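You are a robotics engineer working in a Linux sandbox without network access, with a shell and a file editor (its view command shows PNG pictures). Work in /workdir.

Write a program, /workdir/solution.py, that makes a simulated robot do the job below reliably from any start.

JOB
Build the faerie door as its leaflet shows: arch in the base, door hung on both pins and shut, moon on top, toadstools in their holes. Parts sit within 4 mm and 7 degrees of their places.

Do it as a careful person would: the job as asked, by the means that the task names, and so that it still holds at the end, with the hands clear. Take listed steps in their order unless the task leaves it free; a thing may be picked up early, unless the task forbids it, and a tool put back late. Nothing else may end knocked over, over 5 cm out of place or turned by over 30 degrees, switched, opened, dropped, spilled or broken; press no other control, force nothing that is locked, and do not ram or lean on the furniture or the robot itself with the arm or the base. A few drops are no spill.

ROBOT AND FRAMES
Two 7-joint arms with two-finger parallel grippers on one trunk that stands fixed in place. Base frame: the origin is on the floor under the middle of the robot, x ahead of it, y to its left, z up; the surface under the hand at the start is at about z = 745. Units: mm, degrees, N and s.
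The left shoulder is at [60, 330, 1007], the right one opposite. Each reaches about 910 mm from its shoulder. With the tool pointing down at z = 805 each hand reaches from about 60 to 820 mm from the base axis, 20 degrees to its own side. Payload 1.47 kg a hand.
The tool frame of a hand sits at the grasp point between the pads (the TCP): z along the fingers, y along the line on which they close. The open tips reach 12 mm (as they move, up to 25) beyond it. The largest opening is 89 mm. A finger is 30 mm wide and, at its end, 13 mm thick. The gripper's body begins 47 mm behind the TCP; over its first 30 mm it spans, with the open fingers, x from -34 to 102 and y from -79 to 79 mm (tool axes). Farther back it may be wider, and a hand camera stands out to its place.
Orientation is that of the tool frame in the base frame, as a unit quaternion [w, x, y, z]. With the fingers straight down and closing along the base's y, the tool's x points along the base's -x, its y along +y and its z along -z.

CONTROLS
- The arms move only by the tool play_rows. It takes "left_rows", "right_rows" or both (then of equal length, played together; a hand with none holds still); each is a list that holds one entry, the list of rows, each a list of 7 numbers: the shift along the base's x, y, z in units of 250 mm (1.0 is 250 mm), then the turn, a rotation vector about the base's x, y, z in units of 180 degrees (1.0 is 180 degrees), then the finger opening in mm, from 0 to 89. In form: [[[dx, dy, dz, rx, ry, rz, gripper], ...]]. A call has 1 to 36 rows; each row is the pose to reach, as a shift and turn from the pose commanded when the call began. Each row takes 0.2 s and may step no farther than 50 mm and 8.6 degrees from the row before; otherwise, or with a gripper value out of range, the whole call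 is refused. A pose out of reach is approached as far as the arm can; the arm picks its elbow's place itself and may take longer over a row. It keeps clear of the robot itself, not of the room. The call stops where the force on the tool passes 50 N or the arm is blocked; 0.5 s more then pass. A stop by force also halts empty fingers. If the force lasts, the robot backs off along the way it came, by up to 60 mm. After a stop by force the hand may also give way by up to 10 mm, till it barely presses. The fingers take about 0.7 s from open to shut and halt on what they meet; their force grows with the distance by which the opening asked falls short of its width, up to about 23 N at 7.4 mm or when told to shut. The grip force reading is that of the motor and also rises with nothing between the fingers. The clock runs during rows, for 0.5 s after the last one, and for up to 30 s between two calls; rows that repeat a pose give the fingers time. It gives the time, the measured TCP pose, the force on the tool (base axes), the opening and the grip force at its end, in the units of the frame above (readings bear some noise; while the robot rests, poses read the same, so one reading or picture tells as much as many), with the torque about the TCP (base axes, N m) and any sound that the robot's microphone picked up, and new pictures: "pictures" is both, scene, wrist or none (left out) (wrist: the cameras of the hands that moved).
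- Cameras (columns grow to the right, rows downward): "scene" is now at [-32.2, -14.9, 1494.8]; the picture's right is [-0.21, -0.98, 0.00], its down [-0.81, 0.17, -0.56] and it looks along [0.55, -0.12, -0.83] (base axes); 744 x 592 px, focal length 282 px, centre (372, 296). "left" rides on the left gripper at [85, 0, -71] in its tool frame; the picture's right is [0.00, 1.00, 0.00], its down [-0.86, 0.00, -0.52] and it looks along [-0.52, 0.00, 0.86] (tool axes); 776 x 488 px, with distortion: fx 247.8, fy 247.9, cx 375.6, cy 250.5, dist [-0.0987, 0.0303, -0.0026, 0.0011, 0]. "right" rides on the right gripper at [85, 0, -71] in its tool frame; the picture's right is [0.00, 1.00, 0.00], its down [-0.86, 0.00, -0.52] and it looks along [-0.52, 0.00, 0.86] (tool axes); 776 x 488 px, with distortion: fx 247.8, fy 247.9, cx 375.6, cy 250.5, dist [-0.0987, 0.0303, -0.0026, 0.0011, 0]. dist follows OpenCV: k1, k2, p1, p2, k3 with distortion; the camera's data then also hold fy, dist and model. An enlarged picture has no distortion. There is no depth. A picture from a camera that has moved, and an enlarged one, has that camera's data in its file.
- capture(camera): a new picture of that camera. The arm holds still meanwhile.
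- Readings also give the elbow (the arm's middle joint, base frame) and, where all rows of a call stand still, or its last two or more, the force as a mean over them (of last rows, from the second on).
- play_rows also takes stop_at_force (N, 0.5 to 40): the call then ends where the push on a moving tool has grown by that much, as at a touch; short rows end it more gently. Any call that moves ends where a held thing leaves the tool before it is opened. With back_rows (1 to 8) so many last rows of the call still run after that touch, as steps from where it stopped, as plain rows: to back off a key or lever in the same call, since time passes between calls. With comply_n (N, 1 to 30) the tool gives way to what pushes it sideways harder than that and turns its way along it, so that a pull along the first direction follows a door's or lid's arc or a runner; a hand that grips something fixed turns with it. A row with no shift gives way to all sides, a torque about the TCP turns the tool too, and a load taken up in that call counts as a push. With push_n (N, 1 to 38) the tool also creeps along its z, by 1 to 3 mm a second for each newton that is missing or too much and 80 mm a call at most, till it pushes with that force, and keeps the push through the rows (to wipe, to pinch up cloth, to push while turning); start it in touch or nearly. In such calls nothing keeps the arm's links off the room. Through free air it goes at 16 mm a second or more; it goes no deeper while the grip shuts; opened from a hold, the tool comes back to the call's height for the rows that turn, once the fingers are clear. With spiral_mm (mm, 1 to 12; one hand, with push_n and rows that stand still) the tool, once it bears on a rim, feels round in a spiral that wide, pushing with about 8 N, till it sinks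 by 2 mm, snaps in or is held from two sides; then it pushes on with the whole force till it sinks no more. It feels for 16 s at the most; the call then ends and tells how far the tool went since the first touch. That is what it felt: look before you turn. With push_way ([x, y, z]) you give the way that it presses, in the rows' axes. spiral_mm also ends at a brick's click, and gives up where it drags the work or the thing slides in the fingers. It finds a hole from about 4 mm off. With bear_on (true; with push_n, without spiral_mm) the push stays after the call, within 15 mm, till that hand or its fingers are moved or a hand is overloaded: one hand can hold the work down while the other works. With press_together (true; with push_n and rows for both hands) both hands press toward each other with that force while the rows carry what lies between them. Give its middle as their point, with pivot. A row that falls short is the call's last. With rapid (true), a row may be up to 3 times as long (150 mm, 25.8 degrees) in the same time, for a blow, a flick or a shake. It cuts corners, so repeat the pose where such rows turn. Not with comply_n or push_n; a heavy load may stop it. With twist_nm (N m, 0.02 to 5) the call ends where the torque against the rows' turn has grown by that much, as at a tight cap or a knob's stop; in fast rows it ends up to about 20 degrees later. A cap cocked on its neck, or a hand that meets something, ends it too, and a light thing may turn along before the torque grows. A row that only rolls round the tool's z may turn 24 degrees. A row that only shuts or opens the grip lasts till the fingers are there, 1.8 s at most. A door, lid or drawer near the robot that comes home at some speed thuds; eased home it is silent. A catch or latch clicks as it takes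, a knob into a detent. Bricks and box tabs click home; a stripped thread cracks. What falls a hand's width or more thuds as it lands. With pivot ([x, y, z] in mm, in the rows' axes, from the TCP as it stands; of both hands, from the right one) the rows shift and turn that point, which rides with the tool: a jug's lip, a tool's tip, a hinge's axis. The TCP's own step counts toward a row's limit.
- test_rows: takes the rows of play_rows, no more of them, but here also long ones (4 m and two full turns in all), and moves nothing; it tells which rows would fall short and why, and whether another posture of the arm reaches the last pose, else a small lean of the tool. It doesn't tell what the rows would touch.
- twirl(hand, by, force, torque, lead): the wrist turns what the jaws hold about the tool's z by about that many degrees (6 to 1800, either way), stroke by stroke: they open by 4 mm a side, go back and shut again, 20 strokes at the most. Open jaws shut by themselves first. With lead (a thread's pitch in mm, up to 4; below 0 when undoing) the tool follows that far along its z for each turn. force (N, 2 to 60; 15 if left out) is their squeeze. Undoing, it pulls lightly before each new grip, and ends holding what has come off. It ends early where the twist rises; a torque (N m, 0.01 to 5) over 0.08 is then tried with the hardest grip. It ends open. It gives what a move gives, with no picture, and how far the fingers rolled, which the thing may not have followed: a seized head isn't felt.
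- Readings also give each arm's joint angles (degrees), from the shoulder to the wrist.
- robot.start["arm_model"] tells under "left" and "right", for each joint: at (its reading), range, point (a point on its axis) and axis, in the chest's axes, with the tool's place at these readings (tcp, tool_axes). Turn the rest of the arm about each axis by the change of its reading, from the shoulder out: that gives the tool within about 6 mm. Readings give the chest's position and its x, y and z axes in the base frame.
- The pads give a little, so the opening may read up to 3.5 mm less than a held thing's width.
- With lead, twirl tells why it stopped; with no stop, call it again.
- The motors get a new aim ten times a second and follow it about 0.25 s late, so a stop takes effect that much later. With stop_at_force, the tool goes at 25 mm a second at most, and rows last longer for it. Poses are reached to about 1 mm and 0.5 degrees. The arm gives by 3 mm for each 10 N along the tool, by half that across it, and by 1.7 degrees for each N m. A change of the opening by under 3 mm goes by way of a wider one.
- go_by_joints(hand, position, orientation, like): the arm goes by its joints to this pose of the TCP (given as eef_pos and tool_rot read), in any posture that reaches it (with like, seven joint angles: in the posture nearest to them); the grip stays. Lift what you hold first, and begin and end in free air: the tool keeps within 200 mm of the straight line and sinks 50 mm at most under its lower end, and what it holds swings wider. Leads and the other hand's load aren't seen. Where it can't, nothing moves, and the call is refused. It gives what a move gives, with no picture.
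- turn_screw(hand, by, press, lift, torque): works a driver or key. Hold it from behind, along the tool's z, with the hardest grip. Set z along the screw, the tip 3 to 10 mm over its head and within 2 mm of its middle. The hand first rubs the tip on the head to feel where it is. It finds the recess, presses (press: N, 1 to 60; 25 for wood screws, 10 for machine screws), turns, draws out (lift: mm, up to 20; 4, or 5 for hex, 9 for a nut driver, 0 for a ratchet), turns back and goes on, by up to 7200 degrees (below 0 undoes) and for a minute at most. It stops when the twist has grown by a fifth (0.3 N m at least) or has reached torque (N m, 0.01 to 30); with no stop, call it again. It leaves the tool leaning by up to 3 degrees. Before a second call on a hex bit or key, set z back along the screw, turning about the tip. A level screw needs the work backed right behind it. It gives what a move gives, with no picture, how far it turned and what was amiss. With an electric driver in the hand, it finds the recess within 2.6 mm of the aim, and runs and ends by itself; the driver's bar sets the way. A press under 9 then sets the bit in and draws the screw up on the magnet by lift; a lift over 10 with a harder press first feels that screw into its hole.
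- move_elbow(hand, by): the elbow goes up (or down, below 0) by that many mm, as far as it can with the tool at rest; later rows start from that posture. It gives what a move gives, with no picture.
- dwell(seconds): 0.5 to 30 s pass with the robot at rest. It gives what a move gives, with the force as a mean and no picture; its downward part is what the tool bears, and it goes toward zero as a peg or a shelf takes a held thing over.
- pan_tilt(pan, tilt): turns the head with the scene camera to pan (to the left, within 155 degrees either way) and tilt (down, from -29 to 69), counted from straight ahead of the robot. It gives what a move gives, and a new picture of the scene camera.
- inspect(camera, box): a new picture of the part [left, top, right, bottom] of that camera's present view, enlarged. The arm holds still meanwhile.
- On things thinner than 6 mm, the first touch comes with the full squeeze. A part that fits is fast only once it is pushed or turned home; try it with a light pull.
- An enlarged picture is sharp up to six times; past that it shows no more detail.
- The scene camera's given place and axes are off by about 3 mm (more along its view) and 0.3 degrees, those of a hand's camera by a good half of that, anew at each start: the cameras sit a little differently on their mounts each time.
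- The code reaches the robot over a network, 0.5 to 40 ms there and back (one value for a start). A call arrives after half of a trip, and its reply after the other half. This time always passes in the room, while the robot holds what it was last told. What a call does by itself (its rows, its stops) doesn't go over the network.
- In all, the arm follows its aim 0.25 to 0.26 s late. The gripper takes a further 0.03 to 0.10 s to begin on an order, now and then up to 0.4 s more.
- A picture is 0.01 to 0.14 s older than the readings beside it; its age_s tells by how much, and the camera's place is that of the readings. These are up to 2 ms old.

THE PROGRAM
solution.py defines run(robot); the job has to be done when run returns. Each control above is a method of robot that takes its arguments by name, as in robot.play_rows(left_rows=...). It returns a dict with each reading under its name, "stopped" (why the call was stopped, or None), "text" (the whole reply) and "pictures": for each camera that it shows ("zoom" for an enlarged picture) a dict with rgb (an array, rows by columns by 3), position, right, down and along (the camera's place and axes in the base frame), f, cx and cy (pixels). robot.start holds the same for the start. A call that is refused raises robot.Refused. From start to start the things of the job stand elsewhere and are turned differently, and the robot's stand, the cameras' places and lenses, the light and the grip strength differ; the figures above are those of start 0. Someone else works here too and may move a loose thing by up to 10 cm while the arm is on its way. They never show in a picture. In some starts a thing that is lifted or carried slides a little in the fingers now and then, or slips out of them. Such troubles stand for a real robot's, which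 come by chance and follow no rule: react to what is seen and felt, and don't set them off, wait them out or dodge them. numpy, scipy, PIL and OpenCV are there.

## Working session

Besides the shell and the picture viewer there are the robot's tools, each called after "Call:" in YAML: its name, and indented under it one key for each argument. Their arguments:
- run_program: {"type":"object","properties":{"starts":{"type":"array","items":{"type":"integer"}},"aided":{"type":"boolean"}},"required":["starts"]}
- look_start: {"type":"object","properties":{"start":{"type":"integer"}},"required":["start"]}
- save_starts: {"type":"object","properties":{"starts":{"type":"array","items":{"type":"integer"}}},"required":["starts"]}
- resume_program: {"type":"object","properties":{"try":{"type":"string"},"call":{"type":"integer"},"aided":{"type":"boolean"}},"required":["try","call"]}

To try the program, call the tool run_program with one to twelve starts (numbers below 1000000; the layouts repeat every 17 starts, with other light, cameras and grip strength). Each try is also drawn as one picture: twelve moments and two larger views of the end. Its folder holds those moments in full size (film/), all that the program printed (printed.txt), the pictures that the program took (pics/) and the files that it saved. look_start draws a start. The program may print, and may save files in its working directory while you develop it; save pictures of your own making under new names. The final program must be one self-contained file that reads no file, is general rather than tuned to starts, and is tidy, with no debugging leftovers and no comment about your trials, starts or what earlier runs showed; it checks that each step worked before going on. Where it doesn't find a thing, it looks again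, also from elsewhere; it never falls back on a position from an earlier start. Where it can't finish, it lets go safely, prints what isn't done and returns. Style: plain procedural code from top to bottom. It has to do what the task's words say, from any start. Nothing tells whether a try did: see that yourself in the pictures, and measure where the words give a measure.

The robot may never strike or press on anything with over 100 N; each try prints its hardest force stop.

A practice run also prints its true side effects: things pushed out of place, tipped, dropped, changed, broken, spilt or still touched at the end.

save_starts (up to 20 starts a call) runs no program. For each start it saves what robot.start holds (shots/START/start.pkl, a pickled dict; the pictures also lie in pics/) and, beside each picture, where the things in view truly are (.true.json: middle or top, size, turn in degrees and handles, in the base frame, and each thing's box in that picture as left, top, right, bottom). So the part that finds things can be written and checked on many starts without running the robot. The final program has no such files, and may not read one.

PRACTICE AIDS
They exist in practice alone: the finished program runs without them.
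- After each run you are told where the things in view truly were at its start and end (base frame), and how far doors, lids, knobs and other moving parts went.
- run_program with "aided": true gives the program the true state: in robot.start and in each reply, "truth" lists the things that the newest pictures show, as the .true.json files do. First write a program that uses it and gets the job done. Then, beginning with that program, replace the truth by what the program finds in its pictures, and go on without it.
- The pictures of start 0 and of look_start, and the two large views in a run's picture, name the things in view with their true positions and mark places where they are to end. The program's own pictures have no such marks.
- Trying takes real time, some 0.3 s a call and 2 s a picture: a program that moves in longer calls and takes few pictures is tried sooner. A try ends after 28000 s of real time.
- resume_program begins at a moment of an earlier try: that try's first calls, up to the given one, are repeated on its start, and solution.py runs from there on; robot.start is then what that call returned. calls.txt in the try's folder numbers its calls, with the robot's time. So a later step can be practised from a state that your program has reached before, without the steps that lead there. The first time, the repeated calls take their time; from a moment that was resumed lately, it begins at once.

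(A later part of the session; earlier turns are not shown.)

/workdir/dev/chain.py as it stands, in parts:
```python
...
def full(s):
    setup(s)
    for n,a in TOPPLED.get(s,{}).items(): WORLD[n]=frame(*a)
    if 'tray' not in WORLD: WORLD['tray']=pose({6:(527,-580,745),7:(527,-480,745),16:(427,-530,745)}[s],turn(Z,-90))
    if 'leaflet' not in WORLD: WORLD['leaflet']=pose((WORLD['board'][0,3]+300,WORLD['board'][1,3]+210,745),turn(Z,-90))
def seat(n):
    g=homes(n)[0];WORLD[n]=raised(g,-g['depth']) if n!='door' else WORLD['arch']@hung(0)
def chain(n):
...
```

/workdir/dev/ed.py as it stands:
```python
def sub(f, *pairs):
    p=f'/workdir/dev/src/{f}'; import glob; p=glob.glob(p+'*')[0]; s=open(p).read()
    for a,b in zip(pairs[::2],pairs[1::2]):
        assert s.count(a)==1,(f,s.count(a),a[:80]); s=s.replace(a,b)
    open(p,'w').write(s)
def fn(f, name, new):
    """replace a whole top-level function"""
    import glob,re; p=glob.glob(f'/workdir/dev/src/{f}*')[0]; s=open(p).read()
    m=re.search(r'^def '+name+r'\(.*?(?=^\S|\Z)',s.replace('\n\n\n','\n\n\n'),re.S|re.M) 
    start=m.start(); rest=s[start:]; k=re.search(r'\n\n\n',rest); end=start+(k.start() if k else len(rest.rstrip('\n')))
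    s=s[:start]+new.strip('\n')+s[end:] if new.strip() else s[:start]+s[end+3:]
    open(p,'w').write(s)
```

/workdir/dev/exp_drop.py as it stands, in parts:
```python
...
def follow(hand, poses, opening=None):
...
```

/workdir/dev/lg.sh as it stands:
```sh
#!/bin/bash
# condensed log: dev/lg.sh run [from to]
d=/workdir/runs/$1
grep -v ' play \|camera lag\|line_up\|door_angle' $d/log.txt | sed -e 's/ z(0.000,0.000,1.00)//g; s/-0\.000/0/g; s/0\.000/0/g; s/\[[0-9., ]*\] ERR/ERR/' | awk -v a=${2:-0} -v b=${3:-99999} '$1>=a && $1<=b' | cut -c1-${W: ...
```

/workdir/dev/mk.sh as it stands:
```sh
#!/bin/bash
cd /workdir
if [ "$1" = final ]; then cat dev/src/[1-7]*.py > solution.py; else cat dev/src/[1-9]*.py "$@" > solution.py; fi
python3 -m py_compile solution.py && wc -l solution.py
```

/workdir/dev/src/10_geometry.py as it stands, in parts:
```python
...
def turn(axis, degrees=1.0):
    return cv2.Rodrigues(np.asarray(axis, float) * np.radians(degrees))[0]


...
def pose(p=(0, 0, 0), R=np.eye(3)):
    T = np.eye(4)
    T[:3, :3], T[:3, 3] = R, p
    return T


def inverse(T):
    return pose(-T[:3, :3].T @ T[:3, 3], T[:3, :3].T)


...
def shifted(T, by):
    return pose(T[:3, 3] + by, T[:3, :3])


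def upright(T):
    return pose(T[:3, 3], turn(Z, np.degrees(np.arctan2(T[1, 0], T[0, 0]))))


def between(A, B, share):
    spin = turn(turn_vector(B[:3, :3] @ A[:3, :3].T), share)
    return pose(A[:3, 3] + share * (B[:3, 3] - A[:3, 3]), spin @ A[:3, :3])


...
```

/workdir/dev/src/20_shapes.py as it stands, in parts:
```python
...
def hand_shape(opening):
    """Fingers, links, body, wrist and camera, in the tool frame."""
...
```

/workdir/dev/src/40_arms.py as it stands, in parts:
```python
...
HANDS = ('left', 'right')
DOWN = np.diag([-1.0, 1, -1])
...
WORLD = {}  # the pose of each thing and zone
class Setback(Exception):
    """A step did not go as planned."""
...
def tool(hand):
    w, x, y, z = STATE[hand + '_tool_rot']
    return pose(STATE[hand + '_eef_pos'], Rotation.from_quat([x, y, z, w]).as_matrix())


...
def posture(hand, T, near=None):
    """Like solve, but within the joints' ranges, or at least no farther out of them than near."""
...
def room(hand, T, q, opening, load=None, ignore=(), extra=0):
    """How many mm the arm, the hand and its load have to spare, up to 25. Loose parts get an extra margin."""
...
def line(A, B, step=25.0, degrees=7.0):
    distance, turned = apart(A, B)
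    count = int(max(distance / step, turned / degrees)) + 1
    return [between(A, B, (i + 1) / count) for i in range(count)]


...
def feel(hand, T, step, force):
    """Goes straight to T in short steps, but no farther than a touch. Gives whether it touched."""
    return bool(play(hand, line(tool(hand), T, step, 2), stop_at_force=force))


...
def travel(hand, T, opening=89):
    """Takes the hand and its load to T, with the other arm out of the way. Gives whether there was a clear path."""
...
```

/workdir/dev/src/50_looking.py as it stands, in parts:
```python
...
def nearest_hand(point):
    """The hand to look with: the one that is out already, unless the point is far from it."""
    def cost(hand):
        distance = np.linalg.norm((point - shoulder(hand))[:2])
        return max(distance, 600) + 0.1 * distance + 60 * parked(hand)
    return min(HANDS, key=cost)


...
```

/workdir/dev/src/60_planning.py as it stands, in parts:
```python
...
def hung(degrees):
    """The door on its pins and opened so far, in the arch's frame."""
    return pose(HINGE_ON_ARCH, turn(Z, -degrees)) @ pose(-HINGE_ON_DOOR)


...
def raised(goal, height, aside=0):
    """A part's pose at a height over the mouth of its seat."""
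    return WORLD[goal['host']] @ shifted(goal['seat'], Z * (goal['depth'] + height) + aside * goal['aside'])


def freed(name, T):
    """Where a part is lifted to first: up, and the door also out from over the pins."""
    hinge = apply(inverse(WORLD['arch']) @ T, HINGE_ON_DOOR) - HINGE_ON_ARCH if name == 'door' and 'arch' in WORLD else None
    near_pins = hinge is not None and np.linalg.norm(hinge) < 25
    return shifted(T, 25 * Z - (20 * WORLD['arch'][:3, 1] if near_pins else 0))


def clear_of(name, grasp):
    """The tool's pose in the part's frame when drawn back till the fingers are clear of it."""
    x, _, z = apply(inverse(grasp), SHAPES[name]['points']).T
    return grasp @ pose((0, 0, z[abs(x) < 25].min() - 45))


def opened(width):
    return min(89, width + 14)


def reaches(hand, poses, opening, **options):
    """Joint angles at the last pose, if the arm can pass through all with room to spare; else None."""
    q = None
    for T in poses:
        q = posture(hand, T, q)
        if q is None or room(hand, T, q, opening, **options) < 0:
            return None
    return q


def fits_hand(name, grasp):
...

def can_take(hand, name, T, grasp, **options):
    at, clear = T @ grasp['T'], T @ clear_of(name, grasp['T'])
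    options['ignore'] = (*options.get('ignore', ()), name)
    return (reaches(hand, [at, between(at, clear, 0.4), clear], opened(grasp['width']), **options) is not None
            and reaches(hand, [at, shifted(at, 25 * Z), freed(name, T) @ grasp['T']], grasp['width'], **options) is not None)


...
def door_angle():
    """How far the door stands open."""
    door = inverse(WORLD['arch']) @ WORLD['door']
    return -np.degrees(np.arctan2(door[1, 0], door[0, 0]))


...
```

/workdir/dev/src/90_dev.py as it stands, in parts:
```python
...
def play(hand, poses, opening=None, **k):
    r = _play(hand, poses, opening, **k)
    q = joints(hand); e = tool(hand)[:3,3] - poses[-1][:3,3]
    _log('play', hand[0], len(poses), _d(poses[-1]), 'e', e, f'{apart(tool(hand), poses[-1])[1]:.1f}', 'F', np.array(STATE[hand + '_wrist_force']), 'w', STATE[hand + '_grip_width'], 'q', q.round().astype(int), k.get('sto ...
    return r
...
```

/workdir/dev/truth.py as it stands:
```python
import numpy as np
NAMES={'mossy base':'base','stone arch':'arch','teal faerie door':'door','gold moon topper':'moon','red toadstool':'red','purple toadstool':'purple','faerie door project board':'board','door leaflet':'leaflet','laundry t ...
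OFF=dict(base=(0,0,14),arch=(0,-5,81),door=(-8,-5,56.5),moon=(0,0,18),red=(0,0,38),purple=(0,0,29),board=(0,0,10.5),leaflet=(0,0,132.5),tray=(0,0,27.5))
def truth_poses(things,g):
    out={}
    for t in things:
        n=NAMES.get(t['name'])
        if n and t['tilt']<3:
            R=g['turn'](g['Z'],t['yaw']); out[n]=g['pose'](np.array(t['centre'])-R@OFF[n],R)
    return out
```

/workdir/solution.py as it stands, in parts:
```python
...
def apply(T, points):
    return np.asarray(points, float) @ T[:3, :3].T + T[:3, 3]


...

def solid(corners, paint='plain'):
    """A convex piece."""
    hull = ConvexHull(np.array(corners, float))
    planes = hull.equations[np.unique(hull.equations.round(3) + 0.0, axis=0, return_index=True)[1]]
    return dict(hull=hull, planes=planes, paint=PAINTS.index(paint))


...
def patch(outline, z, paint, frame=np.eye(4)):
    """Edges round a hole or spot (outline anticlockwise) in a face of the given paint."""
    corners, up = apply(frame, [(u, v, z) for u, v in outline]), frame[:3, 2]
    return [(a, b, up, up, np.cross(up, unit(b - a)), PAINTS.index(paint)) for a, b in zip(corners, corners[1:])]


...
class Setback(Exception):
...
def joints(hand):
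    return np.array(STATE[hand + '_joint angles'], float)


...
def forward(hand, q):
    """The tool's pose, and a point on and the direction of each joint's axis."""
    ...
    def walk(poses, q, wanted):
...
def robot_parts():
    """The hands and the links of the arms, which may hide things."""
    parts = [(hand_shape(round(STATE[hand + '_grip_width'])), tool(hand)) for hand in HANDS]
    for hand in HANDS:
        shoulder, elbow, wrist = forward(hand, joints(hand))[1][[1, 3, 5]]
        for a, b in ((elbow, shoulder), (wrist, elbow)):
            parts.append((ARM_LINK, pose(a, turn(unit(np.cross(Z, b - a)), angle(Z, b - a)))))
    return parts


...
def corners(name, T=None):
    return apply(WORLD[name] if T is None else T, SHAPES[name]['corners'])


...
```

```bash
cd /workdir && cat dev/off.py dev/chain.py; W=250 dev/lg.sh 017_start10 | sed -n 100,122p; sed -n '/shut_door/,$p' runs/017_start10/log.txt | grep -E "play|route" | cut -c1-220 | head -30
```

```text
"""offline helpers"""
import sys,pickle,glob,time
sys.path.insert(0,'/workdir/dev')
exec(''.join(open(f).read() for f in sorted(glob.glob('/workdir/dev/src/[123]*.py'))))
from truth import *
np.set_printoptions(suppress=True,precision=2,linewidth=170)
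def qT(pr): return pose(pr[0],pr[1])
def white_of(p):
    s=mk(p,np.ones(3))
    g=np.array([(x,y,745) for x in range(250,650,10) for y in range(-400,400,10)],float)
    px=project(s,g)[0];px=px[framed(s,px)].round().astype(int);v=s['rgb'][px[:,1],px[:,0]]
    v=v[v.min(1)>.75*v.max(1)];return np.median(v[v.sum(1)>np.percentile(v.sum(1),40)],0)
def mk(p,white,cal=np.eye(4)):
    C=np.array([p['right'],p['down'],p['along']]).T;u,_,vt=np.linalg.svd(C)
    hands=[]
    if 'L' in p: hands=[(hand_shape(round(p['wl'])),qT(p['L'])),(hand_shape(round(p['wr'])),qT(p['R']))]
    return dict(rgb=cv2.GaussianBlur(p['rgb'].astype('f4'),(0,0),0.8)/np.float32(white),camera=pose(p['position'],u@vt)@cal,f=p['f'],centre=np.array([p['cx'],p['cy']])-.5,maps={},hands=hands)
def show(shot,items,scale=1,others=(),crop=False):
    im=(np.clip(shot['rgb']*.7,0,1)**.75*255).astype('u1')[...,::-1].copy()
    im=cv2.resize(im,None,fx=scale,fy=scale,interpolation=cv2.INTER_CUBIC);allp=[]
    for shape,T in items:
        m=match_edges(shape,T,shot,1.5,others)
        if not m: continue
        miss,w,pts,_=misfits(m,T,.6)
        px=(project(shot,pts)[0]+.5)*scale-.5;allp.append(px)
        for (u,v),ww,b in zip(px,w,m['border']):
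            cv2.circle(im,(int(u*8),int(v*8)),8,((0,255,0) if ww>.25 else (0,0,255)) if b else (255,160,0),-1,cv2.LINE_AA,3)
    if crop and allp:
        p=np.vstack(allp);a=np.maximum(p.min(0)-15,0).astype(int);b=(p.max(0)+15).astype(int);im=im[a[1]:b[1],a[0]:b[0]]
    return im
def sheet(ims,cols,out='/tmp/a.png',w=600,h=450):
    M=np.zeros((h*((len(ims)+cols-1)//cols),w*cols,3),'u1')
    for k,i in enumerate(ims):
        s=min(w/i.shape[1],h/i.shape[0]);i=cv2.resize(i,(int(i.shape[1]*s),int(i.shape[0]*s)),interpolation=cv2.INTER_AREA if s<1 else cv2.INTER_CUBIC)
        M[h*(k//cols):h*(k//cols)+i.shape[0],w*(k%cols):w*(k%cols)+i.shape[1]]=i
    cv2.imwrite(out,M)
def desc(T): return f"{T[:3,3].round(1)} rv{turn_vector(T[:3,:3]).round(1)}"
def load7(s):
    import json
    d=pickle.load(open(f'/workdir/runs/007_start{s}/out.pkl','rb'))
    W={'scene':white_of(d['scenez']),'left':white_of(d['L10']),'right':white_of(d['R-10'])}
    th=sum([json.load(open(f'/workdir/shots/{s}/pics/000_{c}.true.json'))['things'] for c in ('scene','left','right')],[])
    return d,W,truth_poses(th,globals())
def find_flat(name,shots,z,yaws,others=()):
    shape=SHAPES[name];n=1500
    Rs=Rotation.from_euler('z',RANDOM.uniform(*yaws,(n,1)),degrees=True).as_matrix()
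    ps=np.c_[RANDOM.uniform(300,900 if name=='leaflet' else 700,n),RANDOM.uniform(-400,400,n),np.full(n,z)]
    out=[]
    for T,sc in climb(shape,Rs,ps,shots,others,np.array([X,Y]),np.array([Z])):
        for Tw in (T,T@pose(R=turn(Z,180)))[:1+(name=='base')]:
            F,q,_=fit(shape,Tw,shots,(16,8,4,2),(20,20,.3,.03,.03,10),others=others);out.append((q*sc,sc,q,F))
    return sorted(out,key=lambda o:-o[0])
def load(run,n):
    d=pickle.load(open(f'/workdir/runs/{run}'+f'/shots/{n}.pkl','rb'))
    raw=cv2.imdecode(d['jpg'],1)
    al=glob.glob(f'/workdir/runs/{run}/shots/{n}.align')
    if al: d['camera']=d['camera']@pickle.load(open(al[0],'rb'))
    d.update(rgb=cv2.GaussianBlur(np.float32(raw),(0,0),0.8)/d['white'],maps={},tools=[T for _,T in d['hands']],hands=[(hand_shape(w),T) for w,T in d['hands']]+[(ARM_LINK,T) for T in d.get('links',[])],n=n,raw=raw)
    return d
def fits(run):
    f=open(f'/workdir/runs/{run}'+'/fits.pkl','rb');out=[]
    while 1:
        try: out.append(pickle.load(f))
        except EOFError: return out
"""offline: chains of moves from random lying poses.  chain.py seed count [name]"""
import sys; sys.argv0=sys.argv; __name__='x'
exec(open('/workdir/dev/plantest.py').read())
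def locate(name): pass
def find_tray(): pass
TOPPLED={5:dict(moon=((326.5,-289.4,752),(0.650,-0.759,-0.04),-139.4)),
 6:dict(moon=((356.2,-265.8,752.6),(-0.834,-0.382,0.40),-154.3),red=((378.6,-349.3,750.1),(0.011,0.906,0.42),-7.8)),
 15:dict(red=((567.5,151.9,751.0),(0.956,-0.095,0.28),50.7))}
LEAF={15:(738,209,-89)}
def frame(p,z,yaw):
    z=unit(np.array(z));h=np.array([np.cos(np.radians(yaw)),np.sin(np.radians(yaw)),0]);n=np.cross(h,Z)
    x=unit(np.cross(n,z)) if abs(h@z)>.3 else unit(h-z*(h@z));x=x*np.sign(x@h);return pose(p,np.array([x,np.cross(z,x),z]).T)
def full(s):
    setup(s)
    for n,a in TOPPLED.get(s,{}).items(): WORLD[n]=frame(*a)
    if 'tray' not in WORLD: WORLD['tray']=pose({6:(527,-580,745),7:(527,-480,745),16:(427,-530,745)}[s],turn(Z,-90))
    if 'leaflet' not in WORLD: WORLD['leaflet']=pose((WORLD['board'][0,3]+300,WORLD['board'][1,3]+210,745),turn(Z,-90))
def seat(n):
    g=homes(n)[0];WORLD[n]=raised(g,-g['depth']) if n!='door' else WORLD['arch']@hung(0)
def chain(n):
    out=[];tried=[]
    for k in range(6):
        t=time.time()
        try: m,h,g,goal=next_move(n,tried)
        except Setback: return False,out+[f'NONE {time.time()-t:.0f}s']
        there=raised(goal,-goal['depth'])
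        out.append(f"{m}:{h[0]}{g['kind']}c{g['cost']:.0f} {angle((WORLD[m]@g['T'])[:3,2],-Z):.0f}>{angle((there@g['T'])[:3,2],-Z):.0f} {goal['host'] if goal['host']!='board' else 'stand' if there[2,2]>.9 else 'bed'} {time.time()-t:.0f}s".replace(', ',','))
        WORLD[m]=there;tried.append((m,h,g['kind']))
        if goal['host']!='board': seat(n);return True,out
    return False,out
def drop(n,rng):
    for _ in range(200):
        lean=LYING[n][rng.integers(len(LYING[n]))];R=turn(Z,rng.uniform(0,360))@turn(lean)
        xy=apply(WORLD['board'],(rng.uniform(-260,260),rng.uniform(-170,170),0))
        T=pose(xy+60*Z-R@SHAPES[n]['middle']+Z*40,R)
        gap=lambda T:min(least_gap(SHAPES[m],WORLD[m],apply(T,SHAPES[n]['points'])) for m in WORLD if m not in (n,'clutter','walls'))
        for i in range(150):
            g=gap(T)
            if g<.2: break
            T=shifted(T,-Z*max(g,.2))
        c=apply(T,SHAPES[n]['middle']);low=corners(n,T)[:,2].min()
        sup=min(gaps(SHAPES[m],apply(inverse(WORLD[m]),[(c[0],c[1],low)]))[0] for m in ('table','board','base'))
        if g>-1 and sup<1.5: return T
if sys.argv[1]=='layouts':
    for s in map(int,sys.argv[2:]):
        full(s);out=[]
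        for n in PARTS:
            if n not in WORLD: out.append(n+'?');seat(n);continue
            ok,o=chain(n);out+=o
            if not ok: break
        print(s,' | '.join(out),flush=True)
else:
    for k in range(int(sys.argv[1]),int(sys.argv[1])+int(sys.argv[2])):
        rng=np.random.default_rng(k);s=k%17;full(s);n=sys.argv[3] if len(sys.argv)>3 else PARTS[k%5]
        for m in PARTS[:PARTS.index(n)]: seat(m)
        WORLD[n]=drop(n,rng);B=inverse(WORLD['board'])@WORLD[n];p=apply(B,SHAPES[n]['middle'])
        ok,o=chain(n);print(k,'L',s,n,p.round(),B[2,:3].round(1),'OK ' if ok else 'FAIL',' | '.join(o),flush=True)
147  411s    measure arch [#45] <585.9,-226.9,767.6 yaw-25.1 z(0.038,0.078,1.00)> sure 0.06 moved ERR[ 4.3 10.8  0.9] tilt5.0/0 yaw0.9
147  411s    measure arch [#45] <583.9,-230.6,767.6 yaw-25.7 z(0,0.001,1.00)> sure 0.45 moved ERR[-0.9  0.8  0.6] tilt0.1/0 yaw0.3
147  411s    measure arch [#45] <583.8,-230.6,767.6 yaw-25.7 z(0,0.001,1.00)> sure 0.45 moved ERR[-0.9  0.8  0.6] tilt0.1/0 yaw0.3
147  411s    measure arch [#45] <585.2,-229.4,767.7 yaw-25.6 z(-0.038,-0.079,1.00)> sure 0.03 moved ERR[-2.7 -4.5 -0.2] tilt5.0/0 yaw0.4
147  411s    measure arch [#45] <587.2,-226.9,767.7 yaw-25.1 z(-0.035,-0.080,1.00)> sure 0.05 moved ERR[-0.3 -2.1 -0.2] tilt5.0/0 yaw0.9
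150  414s     hold door #46 [0.71, 0.71] shift [-0.1 -0.9 -0.9] turn [-0.2 -0.4 -0.2] ERR[-1.  -0.1 -0.1] tilt0.4/1 yaw0.2
155  423s     hold door #49 [0.72, 0.74] shift [-0.6  0.2  0.9] turn [-0.1 -0.5  0.2] ERR[-1.1  0.2 -0.1] tilt0.6/0 yaw-0.5
158  428s    lower right goal(arch<-27.0,-59.3,18.0 yaw-70.0>) False 
162  437s     hold door #52 [0.62, 0.82] shift [ 0.6 -0.3 -0.2] turn [0.2 0.2 0. ] ERR[-1.5  0.6 -0.2] tilt0.2/0 yaw0.1
162  437s    lower -> True
162  437s    let_go right 
164  442s   locate door 
168  456s    measure arch [#55,#56] <583.7,-232.0,767.6 yaw-25.6 z(0,0,1.00)> sure 0.11 moved ERR[-0.1  2.3  0.6] tilt0.0/3 yaw0.4
168  456s    measure arch [#55,#56] <584.0,-232.7,767.7 yaw-25.7 z(-0.012,-0.021,1.00)> sure 0.27 moved ERR[-0.7 -0.   0.5] tilt1.4/3 yaw0.3
168  456s    measure arch [#55,#56] <583.1,-231.7,767.7 yaw-25.4 z(0.038,0.080,1.00)> sure 0.04 moved ERR[2.5 9.2 0.9] tilt5.1/3 yaw0.6
168  456s    measure arch [#55,#56] <583.0,-232.2,767.7 yaw-25.4 z(0.038,0.080,1.00)> sure 0.05 moved ERR[2.4 8.7 0.9] tilt5.1/3 yaw0.6
168  456s    measure arch [#55,#56] <583.7,-232.0,767.6 yaw-25.6 z(0,0,1.00)> sure 0.10 moved ERR[-0.   2.3  0.6] tilt0.0/3 yaw0.4
168  456s    measure arch [#55,#56] <583.9,-232.6,767.7 yaw-25.7 z(-0.012,-0.022,1.00)> sure 0.28 moved ERR[-0.7 -0.   0.5] tilt1.4/3 yaw0.3
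168  456s    measure arch [#55,#56] <584.3,-229.2,767.6 yaw-25.8 z(-0.037,-0.077,1.00)> sure 0.15 moved ERR[-2.5 -1.1 -0.2] tilt4.9/3 yaw0.2
168  456s    measure arch [#55,#56] <584.2,-229.7,767.4 yaw-25.5 z(-0.022,-0.053,1.00)> sure 0.28 moved ERR[-1.3  0.4 -0.1] tilt3.3/3 yaw0.5
168  457s    measure door [#55,#56] <534.5,-272.1,783.0 yaw-95.0 z(-0.015,-0.044,1.00)> sure 0.81 moved ERR[-0.6  0.8 -0.2] tilt2.7/2 yaw-0.0
168  457s    measure door [#55,#56] <534.6,-272.0,782.9 yaw84.9 z(-0.015,-0.045,1.00)> sure 0.56 moved ERR[  8. -16.  -1.] tilt2.7/2 yaw179.9
168  457s   shut_door 
169  460s    play r 5 <574.0,-274.2,1022.0 yaw-0.1 z(-0.260,-0.004,-0.97)> e [ 0.1  0.1 -0.5] 0.2 F [-0.3 -0.3  0.3] w 89.0 q [ 15  22 -12  78   5  96   3]   
170  463s    play r 11 <559.7,-292.4,970.0 yaw-30.0 z(-0.224,0.129,-0.97)> e [-1.5  0.7  0.9] 0.2 F [-0.6 -0.4  0. ] w 89.0 q [ 14  17 -16  94  12  83  26]   
172  469s    play r 27 <516.6,-301.1,970.0 yaw-120.0 z(0.129,0.224,-0.97)> e [ 0.4 -0.5 -1.1] 0.4 F [-0.7 -0.4  0.5] w 89.0 q [ 16  -8 -17 127  14  53 111]   
174  472s    play r 5 <513.1,-308.4,1017.9 yaw-120.4 z(0.130,0.228,-0.97)> e [ 0.  -1.2  0.6] 0.2 F [ 0.2 -0.2  1. ] w 89.0 q [ 19 -11 -21 122  11  61 114]   
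175  473s    play r 4 <517.5,-300.9,970.3 yaw-120.0 z(0.129,0.224,-0.97)> e [ 1.4  1.8 -1.3] 0.4 F [-0.8  0.7 -0.3] w 89.0 q [ 20  -7 -20 127  13  54 112]   
177  479s    play r 27 <560.6,-292.2,970.3 yaw-30.0 z(-0.224,0.129,-0.97)> e [-0.4 -0.1  1.3] 0.2 F [ 0.8 -0.6  0. ] w 89.0 q [ 15  17 -17  94  12  84  26]   
179  485s    play r 21 <502.9,-268.4,942.2 yaw-17.7 z(0.069,-0.335,-0.94)> e [-0.4  0.4 -0.3] 0.2 F [ 1.  -0.8  0.1] w 0.3 q [ 29  -2 -12 124 -23  61  48]   
180  486s    play r 9 <502.9,-268.4,897.2 yaw-17.7 z(0.069,-0.335,-0.94)> e [-0.8 -0.8 -0.1] 0.2 F [ 0.4  0.  -0.2] w 0.3 q [ 28   2 -12 128 -24  54  50] 5  
181  496s    play r 29 <570.4,-259.4,900.0 yaw67.5 z(0.378,0.020,-0.93)> e [ 0.4  0.4 -0.1] 0.3 F [-0.3 -0.3 -0.1] w 0.3 q [ 23   2 -15 135  -4  21 -54] 4  
182  497s    play r 9 <566.5,-268.0,944.9 yaw67.3 z(0.381,0.021,-0.92)> e [ 0.2 -0.9 -0.3] 0.0 F [ 0.2 -0.6  0. ] w 0.3 q [ 22  -4 -15 133  -5  28 -54]   
184  503s    play r 44 <606.8,-259.2,972.5 yaw-30.0 z(-0.224,0.129,-0.97)> e [-0.3  1.3  0.5] 0.2 F [-0.3 -0.3  0.2] w 88.8 q [ 21  29 -23  78  18  89  26]   
186  508s    play r 28 <563.7,-267.9,972.5 yaw-120.0 z(0.129,0.224,-0.97)> e [ 0.8 -0.5 -0.8] 0.3 F [ 0.3  0.  -0.6] w 88.8 q [ 33   2 -32 117  17  55 113]   
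```

```bash
cd /workdir && cat dev/plantest.py; nproc; free -g
```

```text
"""offline planner test: python3 dev/plantest.py layouts..."""
import sys,glob,pickle,json,time
sys.path.insert(0,'/workdir/dev')
exec(''.join(open(f).read() for f in sorted(glob.glob('/workdir/dev/src/[1-7]*.py'))))
from truth import *
np.set_printoptions(suppress=True,precision=1,linewidth=170)
def setup(s):
    st=pickle.load(open(f'/workdir/shots/{s}/start.pkl','rb'));STATE.update(st)
    th=sum([json.load(open(f'/workdir/shots/{s}/pics/000_{c}.true.json'))['things'] for c in ('scene','left','right')],[])
    WORLD.clear();WORLD.update(truth_poses(th,globals()));set_board(WORLD['board']);WORLD['walls']=pose()
    for h in HANDS:
        T=PARKED[h];x,y,z,w=Rotation.from_matrix(T[:3,:3]).as_quat()
        STATE[h+'_eef_pos']=T[:3,3];STATE[h+'_tool_rot']=[w,x,y,z];STATE[h+'_joint angles']=posture(h,T)
def why(hand,T,opening,load=None,ignore=()):
    q=posture(hand,T)
    if q is None: return 'no posture'
    return q.round(),{n:round(room(hand,T,q,opening,load,ignore=[m for m in WORLD if m!=n]),1) for n in ['none']+list(WORLD) if n not in ignore and room(hand,T,q,opening,load,ignore=[m for m in WORLD if m!=n])<10}
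if __name__=='__main__':
  for s in map(int,sys.argv[1:]):
    setup(s);out=[]
    for n in PARTS:
        if n not in WORLD: out.append(n+' ?');continue
        t=time.time();p=choose_move(n,[])
        out.append(f"{n}:{p and (p[0][0],p[1]['kind'],round(p[1]['cost']),p[2]['host'])} {time.time()-t:.0f}s".replace("'",'').replace(' ',''))
        g=p[2] if p and p[2]['host']!='board' else homes(n)[0]
        WORLD[n]=raised(g,-g['depth']) if n!='door' else WORLD['arch']@hung(0)
    print(s,*out,flush=True)
2
               total        used        free      shared  buff/cache   available
Mem:               3           0           3           0           0           3
Swap:              0           0           0
```

```bash
cd /workdir && cat > dev/shuttest.py <<'E'
import sys; A=sys.argv[1:]; sys.argv=['x','layouts']
exec(open('/workdir/dev/chain.py').read())
def options(aways,alongs,spins=(90,-90)):
    start, fingers = door_angle(), hand_shape(0)['corners']; out=[]
    for away, along, spin in product(aways, alongs, spins):
        R = turn(X, away) @ turn(Y, along) @ turn(Z, spin) @ DOWN
        tips = fingers[fingers[:, 2] > 10] @ R.T
        contact = pose((5 - tips[:, 0].mean(), -2.9 - tips[:, 1].max(), 88 - tips[:, 2].min()), R)
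        sweep = [WORLD['arch'] @ hung(a) @ contact for a in np.arange(max(start, 0) + 12, 11, -4)]
        sweep += [upright(WORLD['arch']) @ hung(a) @ contact for a in np.arange(12, -3.1, -1.5)]
        back = WORLD['arch'] @ hung(12) @ contact
        coming, going = ([shifted(T, height * Z) for height in (45, 22, 0)] for T in (sweep[0], back))
        for hand in HANDS:
            if (reaches(hand, coming, 0) is not None and reaches(hand, sweep[::2] + going[::-1], 0, ignore=('door',)) is not None
                    and abs(posture(hand, sweep[0]) - posture(hand, back)).max() < 170):
                out.append(f'{hand[0]}{away},{along},{spin}')
    return out
for s in map(int,A):
    full(s);seat('arch');A0=WORLD['arch'];res=[]
    for a,lean in ((70,0),(70,4),(100,4),(125,0)):
        WORLD['arch']=A0@pose(R=turn(X,lean));WORLD['door']=WORLD['arch']@hung(a)
        o=options((10,25,40),(0,20,-20));res.append(f'{a}/{lean}: {len(o)} {o[:2]}')
    print(s,A0[:3,3].round(),round(np.degrees(np.arctan2(A0[1,0],A0[0,0]))),*res,flush=True)
E
(python3 dev/shuttest.py 0 1 2 3 4 5 6 7 8 > /tmp/s1.txt 2>&1 & python3 dev/shuttest.py 9 10 11 12 13 14 15 16 > /tmp/s2.txt 2>&1; wait; cat /tmp/s1.txt /tmp/s2.txt | tr -d "'")
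```

```text
0 [ 456. -313.  768.] -12 70/0: 0 [] 70/4: 0 [] 100/4: 0 [] 125/0: 0 []
1 [469. -87. 768.] -81 70/0: 15 [r10,0,90, l10,0,-90] 70/4: 0 [] 100/4: 0 [] 125/0: 9 [r10,0,90, l10,0,-90]
2 [ 526. -285.  768.] -96 70/0: 11 [r10,0,-90, r10,20,-90] 70/4: 0 [] 100/4: 0 [] 125/0: 9 [r10,0,-90, r10,-20,90]
3 [ 478. -163.  768.] 127 70/0: 8 [r10,0,90, r10,20,90] 70/4: 0 [] 100/4: 0 [] 125/0: 8 [r10,0,90, r10,20,90]
4 [565. -17. 768.] -9 70/0: 10 [l10,0,90, l10,0,-90] 70/4: 0 [] 100/4: 0 [] 125/0: 5 [l10,0,-90, r10,0,-90]
5 [ 531. -176.  768.] -44 70/0: 7 [l10,0,90, l10,0,-90] 70/4: 0 [] 100/4: 0 [] 125/0: 4 [l10,0,-90, r10,0,-90]
6 [ 656. -194.  768.] -68 70/0: 9 [r10,0,-90, r10,20,-90] 70/4: 0 [] 100/4: 0 [] 125/0: 4 [r10,0,-90, r10,-20,90]
7 [582. -79. 768.] 91 70/0: 5 [r10,0,90, r10,0,-90] 70/4: 0 [] 100/4: 0 [] 125/0: 2 [r10,0,90, r10,0,-90]
8 [ 522. -266.  768.] -97 70/0: 13 [r10,0,90, r10,0,-90] 70/4: 0 [] 100/4: 0 [] 125/0: 7 [r10,0,90, r10,-20,90]
9 [645. -47. 768.] -22 70/0: 6 [r10,0,-90, r10,20,-90] 70/4: 0 [] 100/4: 0 [] 125/0: 3 [r10,0,-90, l10,-20,-90]
10 [ 585. -230.  768.] -26 70/0: 4 [r10,0,-90, r10,20,-90] 70/4: 0 [] 100/4: 0 [] 125/0: 2 [r10,0,-90, r10,-20,-90]
11 [503. -87. 768.] -134 70/0: 20 [r10,0,90, l10,0,-90] 70/4: 0 [] 100/4: 0 [] 125/0: 9 [r10,0,90, l10,0,-90]
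12 [ 523. -341.  768.] -147 70/0: 15 [r10,0,90, r10,0,-90] 70/4: 0 [] 100/4: 0 [] 125/0: 7 [r10,0,90, r10,20,90]
13 [ 471. -188.  768.] 161 70/0: 10 [r10,0,90, l10,20,90] 70/4: 0 [] 100/4: 0 [] 125/0: 8 [r10,0,90, r10,20,90]
14 [ 548. -144.  768.] -7 70/0: 8 [r10,0,-90, r10,20,-90] 70/4: 0 [] 100/4: 0 [] 125/0: 4 [r10,0,-90, r10,20,-90]
15 [503. -95. 768.] -154 70/0: 13 [l10,0,90, r10,0,90] 70/4: 0 [] 100/4: 0 [] 125/0: 7 [l10,0,90, r10,0,90]
16 [515. -98. 768.] -172 70/0: 10 [l10,0,90, r10,0,90] 70/4: 0 [] 100/4: 0 [] 125/0: 4 [r10,0,90, r10,-20,90]
```

```bash
cd /workdir && cat > /tmp/t.py <<'E'
import sys; sys.argv=['x']
exec(open('/workdir/dev/shuttest.py').read())
full(0);seat('arch');WORLD['door']=WORLD['arch']@hung(70)
print({n:(T[:3,3].round(),round(np.degrees(np.arctan2(T[1,0],T[0,0])))) for n,T in WORLD.items()})
fingers=hand_shape(0)['corners']
for away,along,spin in product((10,25),(0,20,-20),(90,-90)):
    R = turn(X, away) @ turn(Y, along) @ turn(Z, spin) @ DOWN
    tips = fingers[fingers[:, 2] > 10] @ R.T
    contact = pose((5 - tips[:, 0].mean(), -2.9 - tips[:, 1].max(), 88 - tips[:, 2].min()), R)
    print(away,along,spin,[why('right',WORLD['arch']@hung(a)@contact,0,ignore=('door',)) for a in (82,40,-3)])
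E
python3 /tmp/t.py; sed -n '/shut_door/,$p' runs/017_start0/log.txt | grep -E "play|route" | cut -c1-220 | head -4
```

```text
{'base': (array([ 449., -344.,  754.]), -12), 'arch': (array([ 456., -313.,  768.]), -12), 'door': (array([ 417., -365.,  786.]), -82), 'moon': (array([ 492., -106.,  754.]), -176), 'red': (array([ 359., -208.,  754.]), 141), 'purple': (array([344., -21., 754.]), -62), 'board': (array([ 420., -131.,  744.]), -98), 'leaflet': (array([715.,  87., 746.]), -90), 'tray': (array([ 427., -580.,  744.]), -90), 'table': (array([ 420., -131.,  744.]), -98), 'clutter': (array([ 420., -131.,  744.]), 0), 'walls': (array([0., 0., 0.]), 0)}
10 0 90 ['no posture', (array([-10., -19.,   0., 150.,  11.,  43., 125.]), {}), (array([ -7.,  -9.,   0., 139.,  13.,  50.,  84.]), {'arch': np.float64(5.1)})]
10 0 -90 [(array([ -7., -31.,   0., 160.,   1.,  41.,  -4.]), {'walls': np.float64(-2.6)}), (array([-10., -19.,   0., 150.,  11.,  43., -55.]), {}), (array([ -7.,  -9.,   0., 139.,  13.,  50., -96.]), {'arch': np.float64(5.1)})]
10 20 90 [(array([-20., -26.,   0., 156.,  29.,  50., 143.]), {}), (array([-18.,  -5.,   0., 134.,  21.,  64., 111.]), {'walls': np.float64(5.0)}), (array([ -8.,   7.,   0., 118.,  10.,  75.,  85.]), {'arch': np.float64(5.1)})]
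10 20 -90 [(array([-20., -26.,   0., 156.,  29.,  50., -37.]), {}), (array([-18.,  -5.,   0., 134.,  21.,  64., -69.]), {'walls': np.float64(5.0)}), (array([ -8.,   7.,   0., 118.,  10.,  75., -95.]), {'arch': np.float64(5.1)})]
10 -20 90 [(array([   6.,  -28.,    0.,  158.,  -30.,   48., -149.]), {'walls': np.float64(9.3)}), (array([ -4., -28.,   0., 163., -19.,  26., 156.]), {'walls': np.float64(-5.6)}), (array([ -4., -22.,   0., 158.,  19.,  24.,  81.]), {'arch': np.float64(5.6)})]
10 -20 -90 [(array([  6., -28.,   0., 158., -30.,  48.,  31.]), {'walls': np.float64(9.4)}), (array([ -4., -29.,   0., 163., -19.,  26., -24.]), {'walls': np.float64(-5.7)}), (array([ -4., -22.,   0., 158.,  19.,  24., -99.]), {'arch': np.float64(5.6)})]
25 0 90 ['no posture', (array([-15., -25.,   0., 157.,  35.,  36., 101.]), {}), (array([-15.,  -7.,   0., 138.,  31.,  56.,  65.]), {'arch': np.float64(4.8)})]
25 0 -90 ['no posture', (array([-15., -25.,   0., 158.,  34.,  36., -79.]), {}), (array([ -15.,   -7.,    0.,  138.,   31.,   56., -115.]), {'arch': np.float64(4.8)})]
25 20 90 ['no posture', (array([-24.,  -9.,   0., 141.,  36.,  61.,  92.]), {'walls': np.float64(-35.8)}), (array([-15.,   9.,   0., 118.,  22.,  78.,  70.]), {'arch': np.float64(4.9)})]
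25 20 -90 ['no posture', (array([-24.,  -9.,   0., 141.,  36.,  61., -88.]), {'walls': np.float64(-35.8)}), (array([ -15.,    9.,    0.,  118.,   22.,   78., -110.]), {'arch': np.float64(4.9)})]
25 -20 90 ['no posture', 'no posture', (array([-11., -20.,   0., 156.,  48.,  33.,  54.]), {'arch': np.float64(4.9)})]
25 -20 -90 ['no posture', 'no posture', (array([ -11.,  -21.,    0.,  156.,   48.,   33., -126.]), {'arch': np.float64(4.9)})]
176  500s    play r 39 <402.9,-376.7,945.7 yaw-163.6 z(0.158,0.056,-0.99)> e [ 0.6  0.2 -0.1] 0.4 F [0.3 0.2 0.5] w 0.0 q [-11 -29   1 150   6  51 150]   
177  501s    play r 9 <402.9,-376.7,900.7 yaw-163.6 z(0.158,0.056,-0.99)> e [-0.1  0.1 -0.2] 0.2 F [0.4 0.2 0.7] w 0.0 q [-11 -25   1 155   8  42 148] 5  
178  507s    play r 24 <452.9,-347.1,900.6 yaw-99.2 z(0.028,0.171,-0.98)> e [-0.5 -0.6  0.4] 0.2 F [ 0.3 -0.2 -0.5] w 0.0 q [  1 -10  -8 139  11  51  85] 4  
179  509s    play r 9 <450.3,-357.5,946.0 yaw-99.1 z(0.025,0.173,-0.98)> e [ 0.3  0.4 -0.1] 0.0 F [ 0.9  0.  -0.8] w 0.0 q [  0 -14  -9 135  10  59  86]   
```

```bash
cd /workdir && cat > /tmp/e.py <<'E'
exec(open('/workdir/dev/ed.py').read())
fn('70','shut_door','''
def door_pushes():
    """Ways to push the door with the closed fingers, all the way or else half of it.

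    Gives the hand, the door's angles on the way, and the tool's pose on the door.
    """
    start, fingers = max(door_angle(), 0), hand_shape(0)['corners']
    whole = np.r_[np.arange(start + 12, 12, -4), np.arange(12, -3.1, -1.5)]
    hands = sorted(HANDS, key=lambda hand: hand != nearest_hand(WORLD['door'][:3, 3]))
    for angles, spins in product((whole, whole[whole > start / 2]), ((90, -90), (0, 180))):
        for away, along, spin in product((10, 25, 40), (0, 20, -20, 35, -35), spins):
            R = turn(X, away) @ turn(Y, along) @ turn(Z, spin) @ DOWN
            tips = fingers[fingers[:, 2] > 10] @ R.T
            contact = pose((5 - tips[:, 2].argmin() * 0 - tips[:, 0].mean(), -2.9 - tips[:, 1].max(), 88 - tips[:, 2].min()), R)
            path = [WORLD['arch'] @ hung(a) @ contact for a in angles]
            coming, going = ([shifted(T, height * Z) for height in (45, 22, 0)] for T in (path[0], path[-1]))
            for hand in hands:
                if reaches(hand, coming, 0) is not None:
                    q = reaches(hand, path[::2] + going[::-1], 0, ignore=('door',))
                    if q is not None:
                        yield hand, angles, contact


def shut_door():
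    """Eases the door shut, which also sets a forward leaning arch upright."""
    for hand, angles, contact in door_pushes():
        arches = [WORLD['arch'] if a > 12 else upright(WORLD['arch']) for a in angles]
        sweep = [arch @ hung(a) @ contact for arch, a in zip(arches, angles)]
        if travel(hand, shifted(sweep[0], 45 * Z), 0):
            if not feel(hand, sweep[0], 5, 5):
                play(hand, sweep, stop_at_force=4)
                WORLD.update(arch=arches[-1], door=arches[-1] @ hung(max(angles[-1], 0)))
            off = shifted(tool(hand), -10 * WORLD['door'][:3, 1])
            return follow(hand, line(tool(hand), off, 4) + line(off, shifted(off, 45 * Z), 10))
    raise Setback('no hand can reach the front of the door')
'''.replace("5 - tips[:, 2].argmin() * 0 - ","5 - ").replace('''                if reaches(hand, coming, 0) is not None:
                    q = reaches(hand, path[::2] + going[::-1], 0, ignore=('door',))
                    if q is not None:
                        yield hand, angles, contact
''','''                if reaches(hand, coming, 0) and reaches(hand, path[::2] + going[::-1], 0, ignore=('door',)):
                    yield hand, angles, contact
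'''))
fn('60','reaches','''
def reaches(hand, poses, opening, **options):
    """Whether the arm can pass through all the poses with room to spare."""
    q = None
    for T in poses:
        q = posture(hand, T, q)
        if q is None or room(hand, T, q, opening, **options) < 0:
            return False
    return True
''')
fn('60','can_take','''
def can_take(hand, name, T, grasp, ignore=(), extra=0):
    at, clear, options = T @ grasp['T'], T @ clear_of(name, grasp['T']), dict(ignore=(name, *ignore), extra=extra)
    return (reaches(hand, [at, between(at, clear, 0.4), clear], opened(grasp['width']), **options)
            and reaches(hand, [at, shifted(at, 25 * Z), freed(name, T) @ grasp['T']], grasp['width'], **options))
''')
fn('60','can_put','''
def can_put(hand, name, grasp, goal, ignore=(), extra=0):
    seat, options = raised(goal, -goal['depth']), dict(load=(name, inverse(grasp['T'])), extra=extra)
    coming = [raised(goal, height, aside) @ grasp['T'] for height, aside in ((5, 0), (11, 0), (11, 1), (22, 1))]
    return (can_take(hand, name, seat, grasp, ignore, extra)
            and reaches(hand, [seat @ grasp['T']], grasp['width'], ignore=(name, goal['host'], *ignore), **options)
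            and reaches(hand, coming, grasp['width'], ignore=(name, *ignore), **options))
''')
E
python3 /tmp/e.py; grep -n "reaches(" dev/src/*.py | grep -v "def "; cat > dev/shuttest.py <<'E'
import sys; A=sys.argv[1:]; sys.argv=['x','layouts']
exec(open('/workdir/dev/chain.py').read())
import itertools
for s in map(int,A):
    full(s);seat('arch');A0=WORLD['arch'];res=[]
    for a,lean in ((70,0),(70,4.5),(110,4),(130,0),(1,4)):
        WORLD['arch']=A0@pose(R=turn(X,lean));WORLD['door']=WORLD['arch']@hung(a)
        t=time.time();o=list(itertools.islice(door_pushes(),6));res.append(f'{a}/{lean}: '+''.join(h[0] if an[-1]<0 else h[0].upper() for h,an,c in o)+f' {time.time()-t:.0f}s |')
    print(s,*res,flush=True)
E
(python3 dev/shuttest.py 0 1 2 3 4 5 6 7 8 > /tmp/s1.txt 2>&1 & python3 dev/shuttest.py 9 10 11 12 13 14 15 16 > /tmp/s2.txt 2>&1; wait; cat /tmp/s1.txt /tmp/s2.txt | tr -d "'")
```

```text
dev/src/60_planning.py:130:    return (reaches(hand, [at, between(at, clear, 0.4), clear], opened(grasp['width']), **options)
dev/src/60_planning.py:131:            and reaches(hand, [at, shifted(at, 25 * Z), freed(name, T) @ grasp['T']], grasp['width'], **options))
dev/src/60_planning.py:138:            and reaches(hand, [seat @ grasp['T']], grasp['width'], ignore=(name, goal['host'], *ignore), **options)
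dev/src/60_planning.py:139:            and reaches(hand, coming, grasp['width'], ignore=(name, *ignore), **options))
dev/src/70_job.py:176:                if reaches(hand, coming, 0) and reaches(hand, path[::2] + going[::-1], 0, ignore=('door',)):
0 70/0: rRR 1s | 70/4.5: rRR 1s | 110/4:  1s | 130/0: R 2s | 1/4: rrrrrr 0s |
1 70/0: rrlrlr 0s | 70/4.5: rrllrr 0s | 110/4: rrllrr 0s | 130/0: rllrrl 0s | 1/4: rlrllr 0s |
2 70/0: rrrrrr 0s | 70/4.5: rrrrlr 0s | 110/4: rrrrrr 1s | 130/0: rrrrrr 1s | 1/4: rrrrlr 0s |
3 70/0: rrrrrr 0s | 70/4.5: rrrrrr 0s | 110/4: rrrrrr 0s | 130/0: rrrrrr 0s | 1/4: rllrll 0s |
4 70/0: lrlrlr 0s | 70/4.5: lrlrlr 0s | 110/4: rlrrlr 1s | 130/0: rlrrlr 1s | 1/4: rlrlrr 0s |
5 70/0: rrrlrr 0s | 70/4.5: rrrlrr 0s | 110/4: rrrlrr 1s | 130/0: rrrlrr 1s | 1/4: rrrrlr 0s |
6 70/0: rrrlrr 0s | 70/4.5: rrrlrr 0s | 110/4: rrrrrr 1s | 130/0: rrrrrr 1s | 1/4: rrrrlr 0s |
7 70/0: rrrrrr 0s | 70/4.5: rrrrrr 1s | 110/4: rrrrrR 1s | 130/0: rrrrRR 2s | 1/4: rrrlrr 0s |
8 70/0: rrrrrl 0s | 70/4.5: rrrrlr 0s | 110/4: rrrrrr 1s | 130/0: rrrrrr 1s | 1/4: rrrrlr 0s |
9 70/0: rrrlrr 1s | 70/4.5: rrrlrl 1s | 110/4: rrrlrl 1s | 130/0: rrrlrl 1s | 1/4: rrrrlr 0s |
10 70/0: rrrrrr 0s | 70/4.5: rrrrrr 1s | 110/4: rrrrrr 1s | 130/0: rrrrrr 1s | 1/4: rrrrrr 0s |
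11 70/0: rrlrlr 0s | 70/4.5: rlrrlr 0s | 110/4: rlrlrl 0s | 130/0: rlrlrl 0s | 1/4: rrlrlr 0s |
12 70/0: rrrrrr 0s | 70/4.5: rrrrrr 0s | 110/4: rrrrrr 1s | 130/0: rrrrrr 1s | 1/4: rrrrrr 0s |
13 70/0: rrllrr 0s | 70/4.5: rrllrr 0s | 110/4: rrrrrr 0s | 130/0: rrrrrr 0s | 1/4: rlrlrl 0s |
14 70/0: rrlrlr 0s | 70/4.5: rrrrrr 0s | 110/4: rrrrrr 1s | 130/0: rrrlrr 1s | 1/4: rrrrrr 0s |
15 70/0: rllrlr 0s | 70/4.5: rllrlr 0s | 110/4: rllrrl 0s | 130/0: rlrllr 0s | 1/4: rlrlrr 0s |
16 70/0: rllrll 0s | 70/4.5: rllrll 0s | 110/4: rllrll 0s | 130/0: rrrrrr 1s | 1/4: rlrlrl 0s |
```

```bash
cd /workdir && sed -i 's/product((10, 25, 40), (0, 20, -20, 35, -35), spins)/product((10, 25, 0, 40), (0, 20, -20, 35, -35), spins)/' dev/src/70_job.py && python3 dev/shuttest.py 0 7 9 12; sed -n 160,195p dev/src/70_job.py
```

```text
0 70/0: rrrrrR 2s | 70/4.5: rrRRRR 2s | 110/4: rrRRRR 2s | 130/0: rrRRRR 3s | 1/4: rrrrrr 0s |
7 70/0: rrrrrr 0s | 70/4.5: rrrrrr 1s | 110/4: rrrrrr 1s | 130/0: rrrrrr 2s | 1/4: rrrlrr 0s |
9 70/0: rrrlrr 0s | 70/4.5: rrrlrl 1s | 110/4: rrrlrl 1s | 130/0: rrrlrl 1s | 1/4: rrrrlr 0s |
12 70/0: rrrrrr 0s | 70/4.5: rrrrrr 0s | 110/4: rrrrrr 1s | 130/0: rrrrrr 1s | 1/4: rrrrrr 0s |
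def door_pushes():
    """Ways to push the door with the closed fingers, all the way or else half of it.

    Gives the hand, the door's angles on the way, and the tool's pose on the door.
    """
    start, fingers = max(door_angle(), 0), hand_shape(0)['corners']
    whole = np.r_[np.arange(start + 12, 12, -4), np.arange(12, -3.1, -1.5)]
    hands = sorted(HANDS, key=lambda hand: hand != nearest_hand(WORLD['door'][:3, 3]))
    for angles, spins in product((whole, whole[whole > start / 2]), ((90, -90), (0, 180))):
        for away, along, spin in product((10, 25, 0, 40), (0, 20, -20, 35, -35), spins):
            R = turn(X, away) @ turn(Y, along) @ turn(Z, spin) @ DOWN
            tips = fingers[fingers[:, 2] > 10] @ R.T
            contact = pose((5 - tips[:, 0].mean(), -2.9 - tips[:, 1].max(), 88 - tips[:, 2].min()), R)
            path = [WORLD['arch'] @ hung(a) @ contact for a in angles]
            coming, going = ([shifted(T, height * Z) for height in (45, 22, 0)] for T in (path[0], path[-1]))
            for hand in hands:
                if reaches(hand, coming, 0) and reaches(hand, path[::2] + going[::-1], 0, ignore=('door',)):
                    yield hand, angles, contact


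def shut_door():
    """Eases the door shut, which also sets a forward leaning arch upright."""
    for hand, angles, contact in door_pushes():
        arches = [WORLD['arch'] if a > 12 else upright(WORLD['arch']) for a in angles]
        sweep = [arch @ hung(a) @ contact for arch, a in zip(arches, angles)]
        if travel(hand, shifted(sweep[0], 45 * Z), 0):
            if not feel(hand, sweep[0], 5, 5):
                play(hand, sweep, stop_at_force=4)
                WORLD.update(arch=arches[-1], door=arches[-1] @ hung(max(angles[-1], 0)))
            off = shifted(tool(hand), -10 * WORLD['door'][:3, 1])
            return follow(hand, line(tool(hand), off, 4) + line(off, shifted(off, 45 * Z), 10))
    raise Setback('no hand can reach the front of the door')


# ---------------------------------------------------------------- the job
```

```bash
cd /workdir && cat > /tmp/e.py <<'E'
exec(open('/workdir/dev/ed.py').read())
sub('70',"-10 * WORLD['door'][:3, 1])","-10 * (tool(hand) @ inverse(contact))[:3, 1])")
E
python3 /tmp/e.py; dev/mk.sh final; cat > dev/unused.py <<'E'
import re,ast
s=open('/workdir/solution.py').read();t=ast.parse(s)
names=[n.name for n in t.body if isinstance(n,(ast.FunctionDef,ast.ClassDef))]+[x.id for n in t.body if isinstance(n,ast.Assign) for x in n.targets if isinstance(x,ast.Name)]
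used=[n.id for n in ast.walk(t) if isinstance(n,ast.Name) and isinstance(n.ctx,ast.Load)]
print('unused',[n for n in names if n not in used])
for f in t.body:
    if isinstance(f,ast.FunctionDef):
        st={n.id for n in ast.walk(f) if isinstance(n,ast.Name) and isinstance(n.ctx,ast.Store)}|{a.arg for a in f.args.args}
        ld={n.id for n in ast.walk(f) if isinstance(n,ast.Name) and isinstance(n.ctx,ast.Load)}
        if st-ld-{'_'}: print(f.name,st-ld-{'_'})
        sh=st&set(names)
        if sh: print(' shadows',f.name,sh)
import collections
print(collections.Counter(len(l)//10*10 for l in s.split('\n') if len(l)>110))
E
python3 dev/unused.py; grep -n "at_height\|rays(" dev/src/*.py
```

```text
1735 solution.py
unused ['at_height', 'run']
 shadows solid {'corners'}
 shadows patch {'corners'}
 shadows at_height {'eye'}
 shadows hidden {'eye'}
 shadows match_edges {'rise', 'eye', 'place'}
 shadows fit {'eye', 'reaches'}
 shadows colour_share {'eye'}
 shadows room {'place'}
 shadows route {'rise'}
 shadows robot_parts {'shoulder'}
 shadows measure {'reaches'}
 shadows measure_part {'reaches'}
 shadows measure_host {'reaches'}
 shadows align {'reaches'}
 shadows plan_move {'take', 'put'}
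Counter({110: 55, 120: 36, 130: 14, 140: 2})
dev/src/30_vision.py:36:def rays(shot, pixels):
dev/src/30_vision.py:41:def at_height(shot, pixels, z):
dev/src/30_vision.py:42:    eye, ways = shot['camera'][:3, 3], rays(shot, pixels)
```

```bash
cd /workdir && cp -r dev/src dev/src_bak_017 && cat > /tmp/e.py <<'E'
exec(open('/workdir/dev/ed.py').read())
import re,glob
fn('30','rays','');fn('30','at_height','')
def rx(f,a,b):
    p=glob.glob(f'/workdir/dev/src/{f}*')[0];s=open(p).read();n=len(re.findall(a,s));open(p,'w').write(re.sub(a,b,s));print(f,a,n)
for f in ('60','70'): rx(f,r'\breaches\(','can_pass(')
rx('50',r'\beye\(camera\)','camera_now(camera)')
rx('60',r"\bplace\(",'berth(')
for f in ('40','50','70'): rx(f,r'\brise\(hand\)','go_up(hand)')
sub('50',"shoulder, elbow, wrist = forward(hand, joints(hand))[1][[1, 3, 5]]\n        for a, b in ((elbow, shoulder), (wrist, elbow)):","top, elbow, wrist = forward(hand, joints(hand))[1][[1, 3, 5]]\n        for a, b in ((elbow, top), (wrist, elbow)):")
sub('10',"def solid(corners, paint='plain'):","def solid(points, paint='plain'):","ConvexHull(np.array(corners, float))","ConvexHull(np.array(points, float))",
 "    corners, up = apply(frame","    points, up = apply(frame","for a, b in zip(corners, corners[1:])]","for a, b in zip(points, points[1:])]")
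E
python3 /tmp/e.py; dev/mk.sh final; python3 dev/unused.py; grep -n "frame=np.eye\|patch(" dev/src/*.py; awk 'length>125' solution.py | wc -l
```

```text
60 \breaches\( 5
70 \breaches\( 2
50 \beye\(camera\) 3
60 \bplace\( 7
40 \brise\(hand\) 2
50 \brise\(hand\) 1
70 \brise\(hand\) 1
1725 solution.py
unused ['run']
 shadows plan_move {'take', 'put'}
Counter({110: 55, 120: 36, 130: 14, 140: 2})
dev/src/10_geometry.py:112:def patch(outline, z, paint, frame=np.eye(4)):
dev/src/20_shapes.py:46:    patches = [e for hole in holes for e in patch(hole, 27.2, 'moss')]
dev/src/20_shapes.py:47:    patches += [e for stone in stones for e in patch(stone, 28.8, 'moss')]
dev/src/20_shapes.py:55:    shape = make_shape(solids, [e for hole in holes for e in patch(hole, 21, 'wood')], step=5, skin_step=16)
30
```

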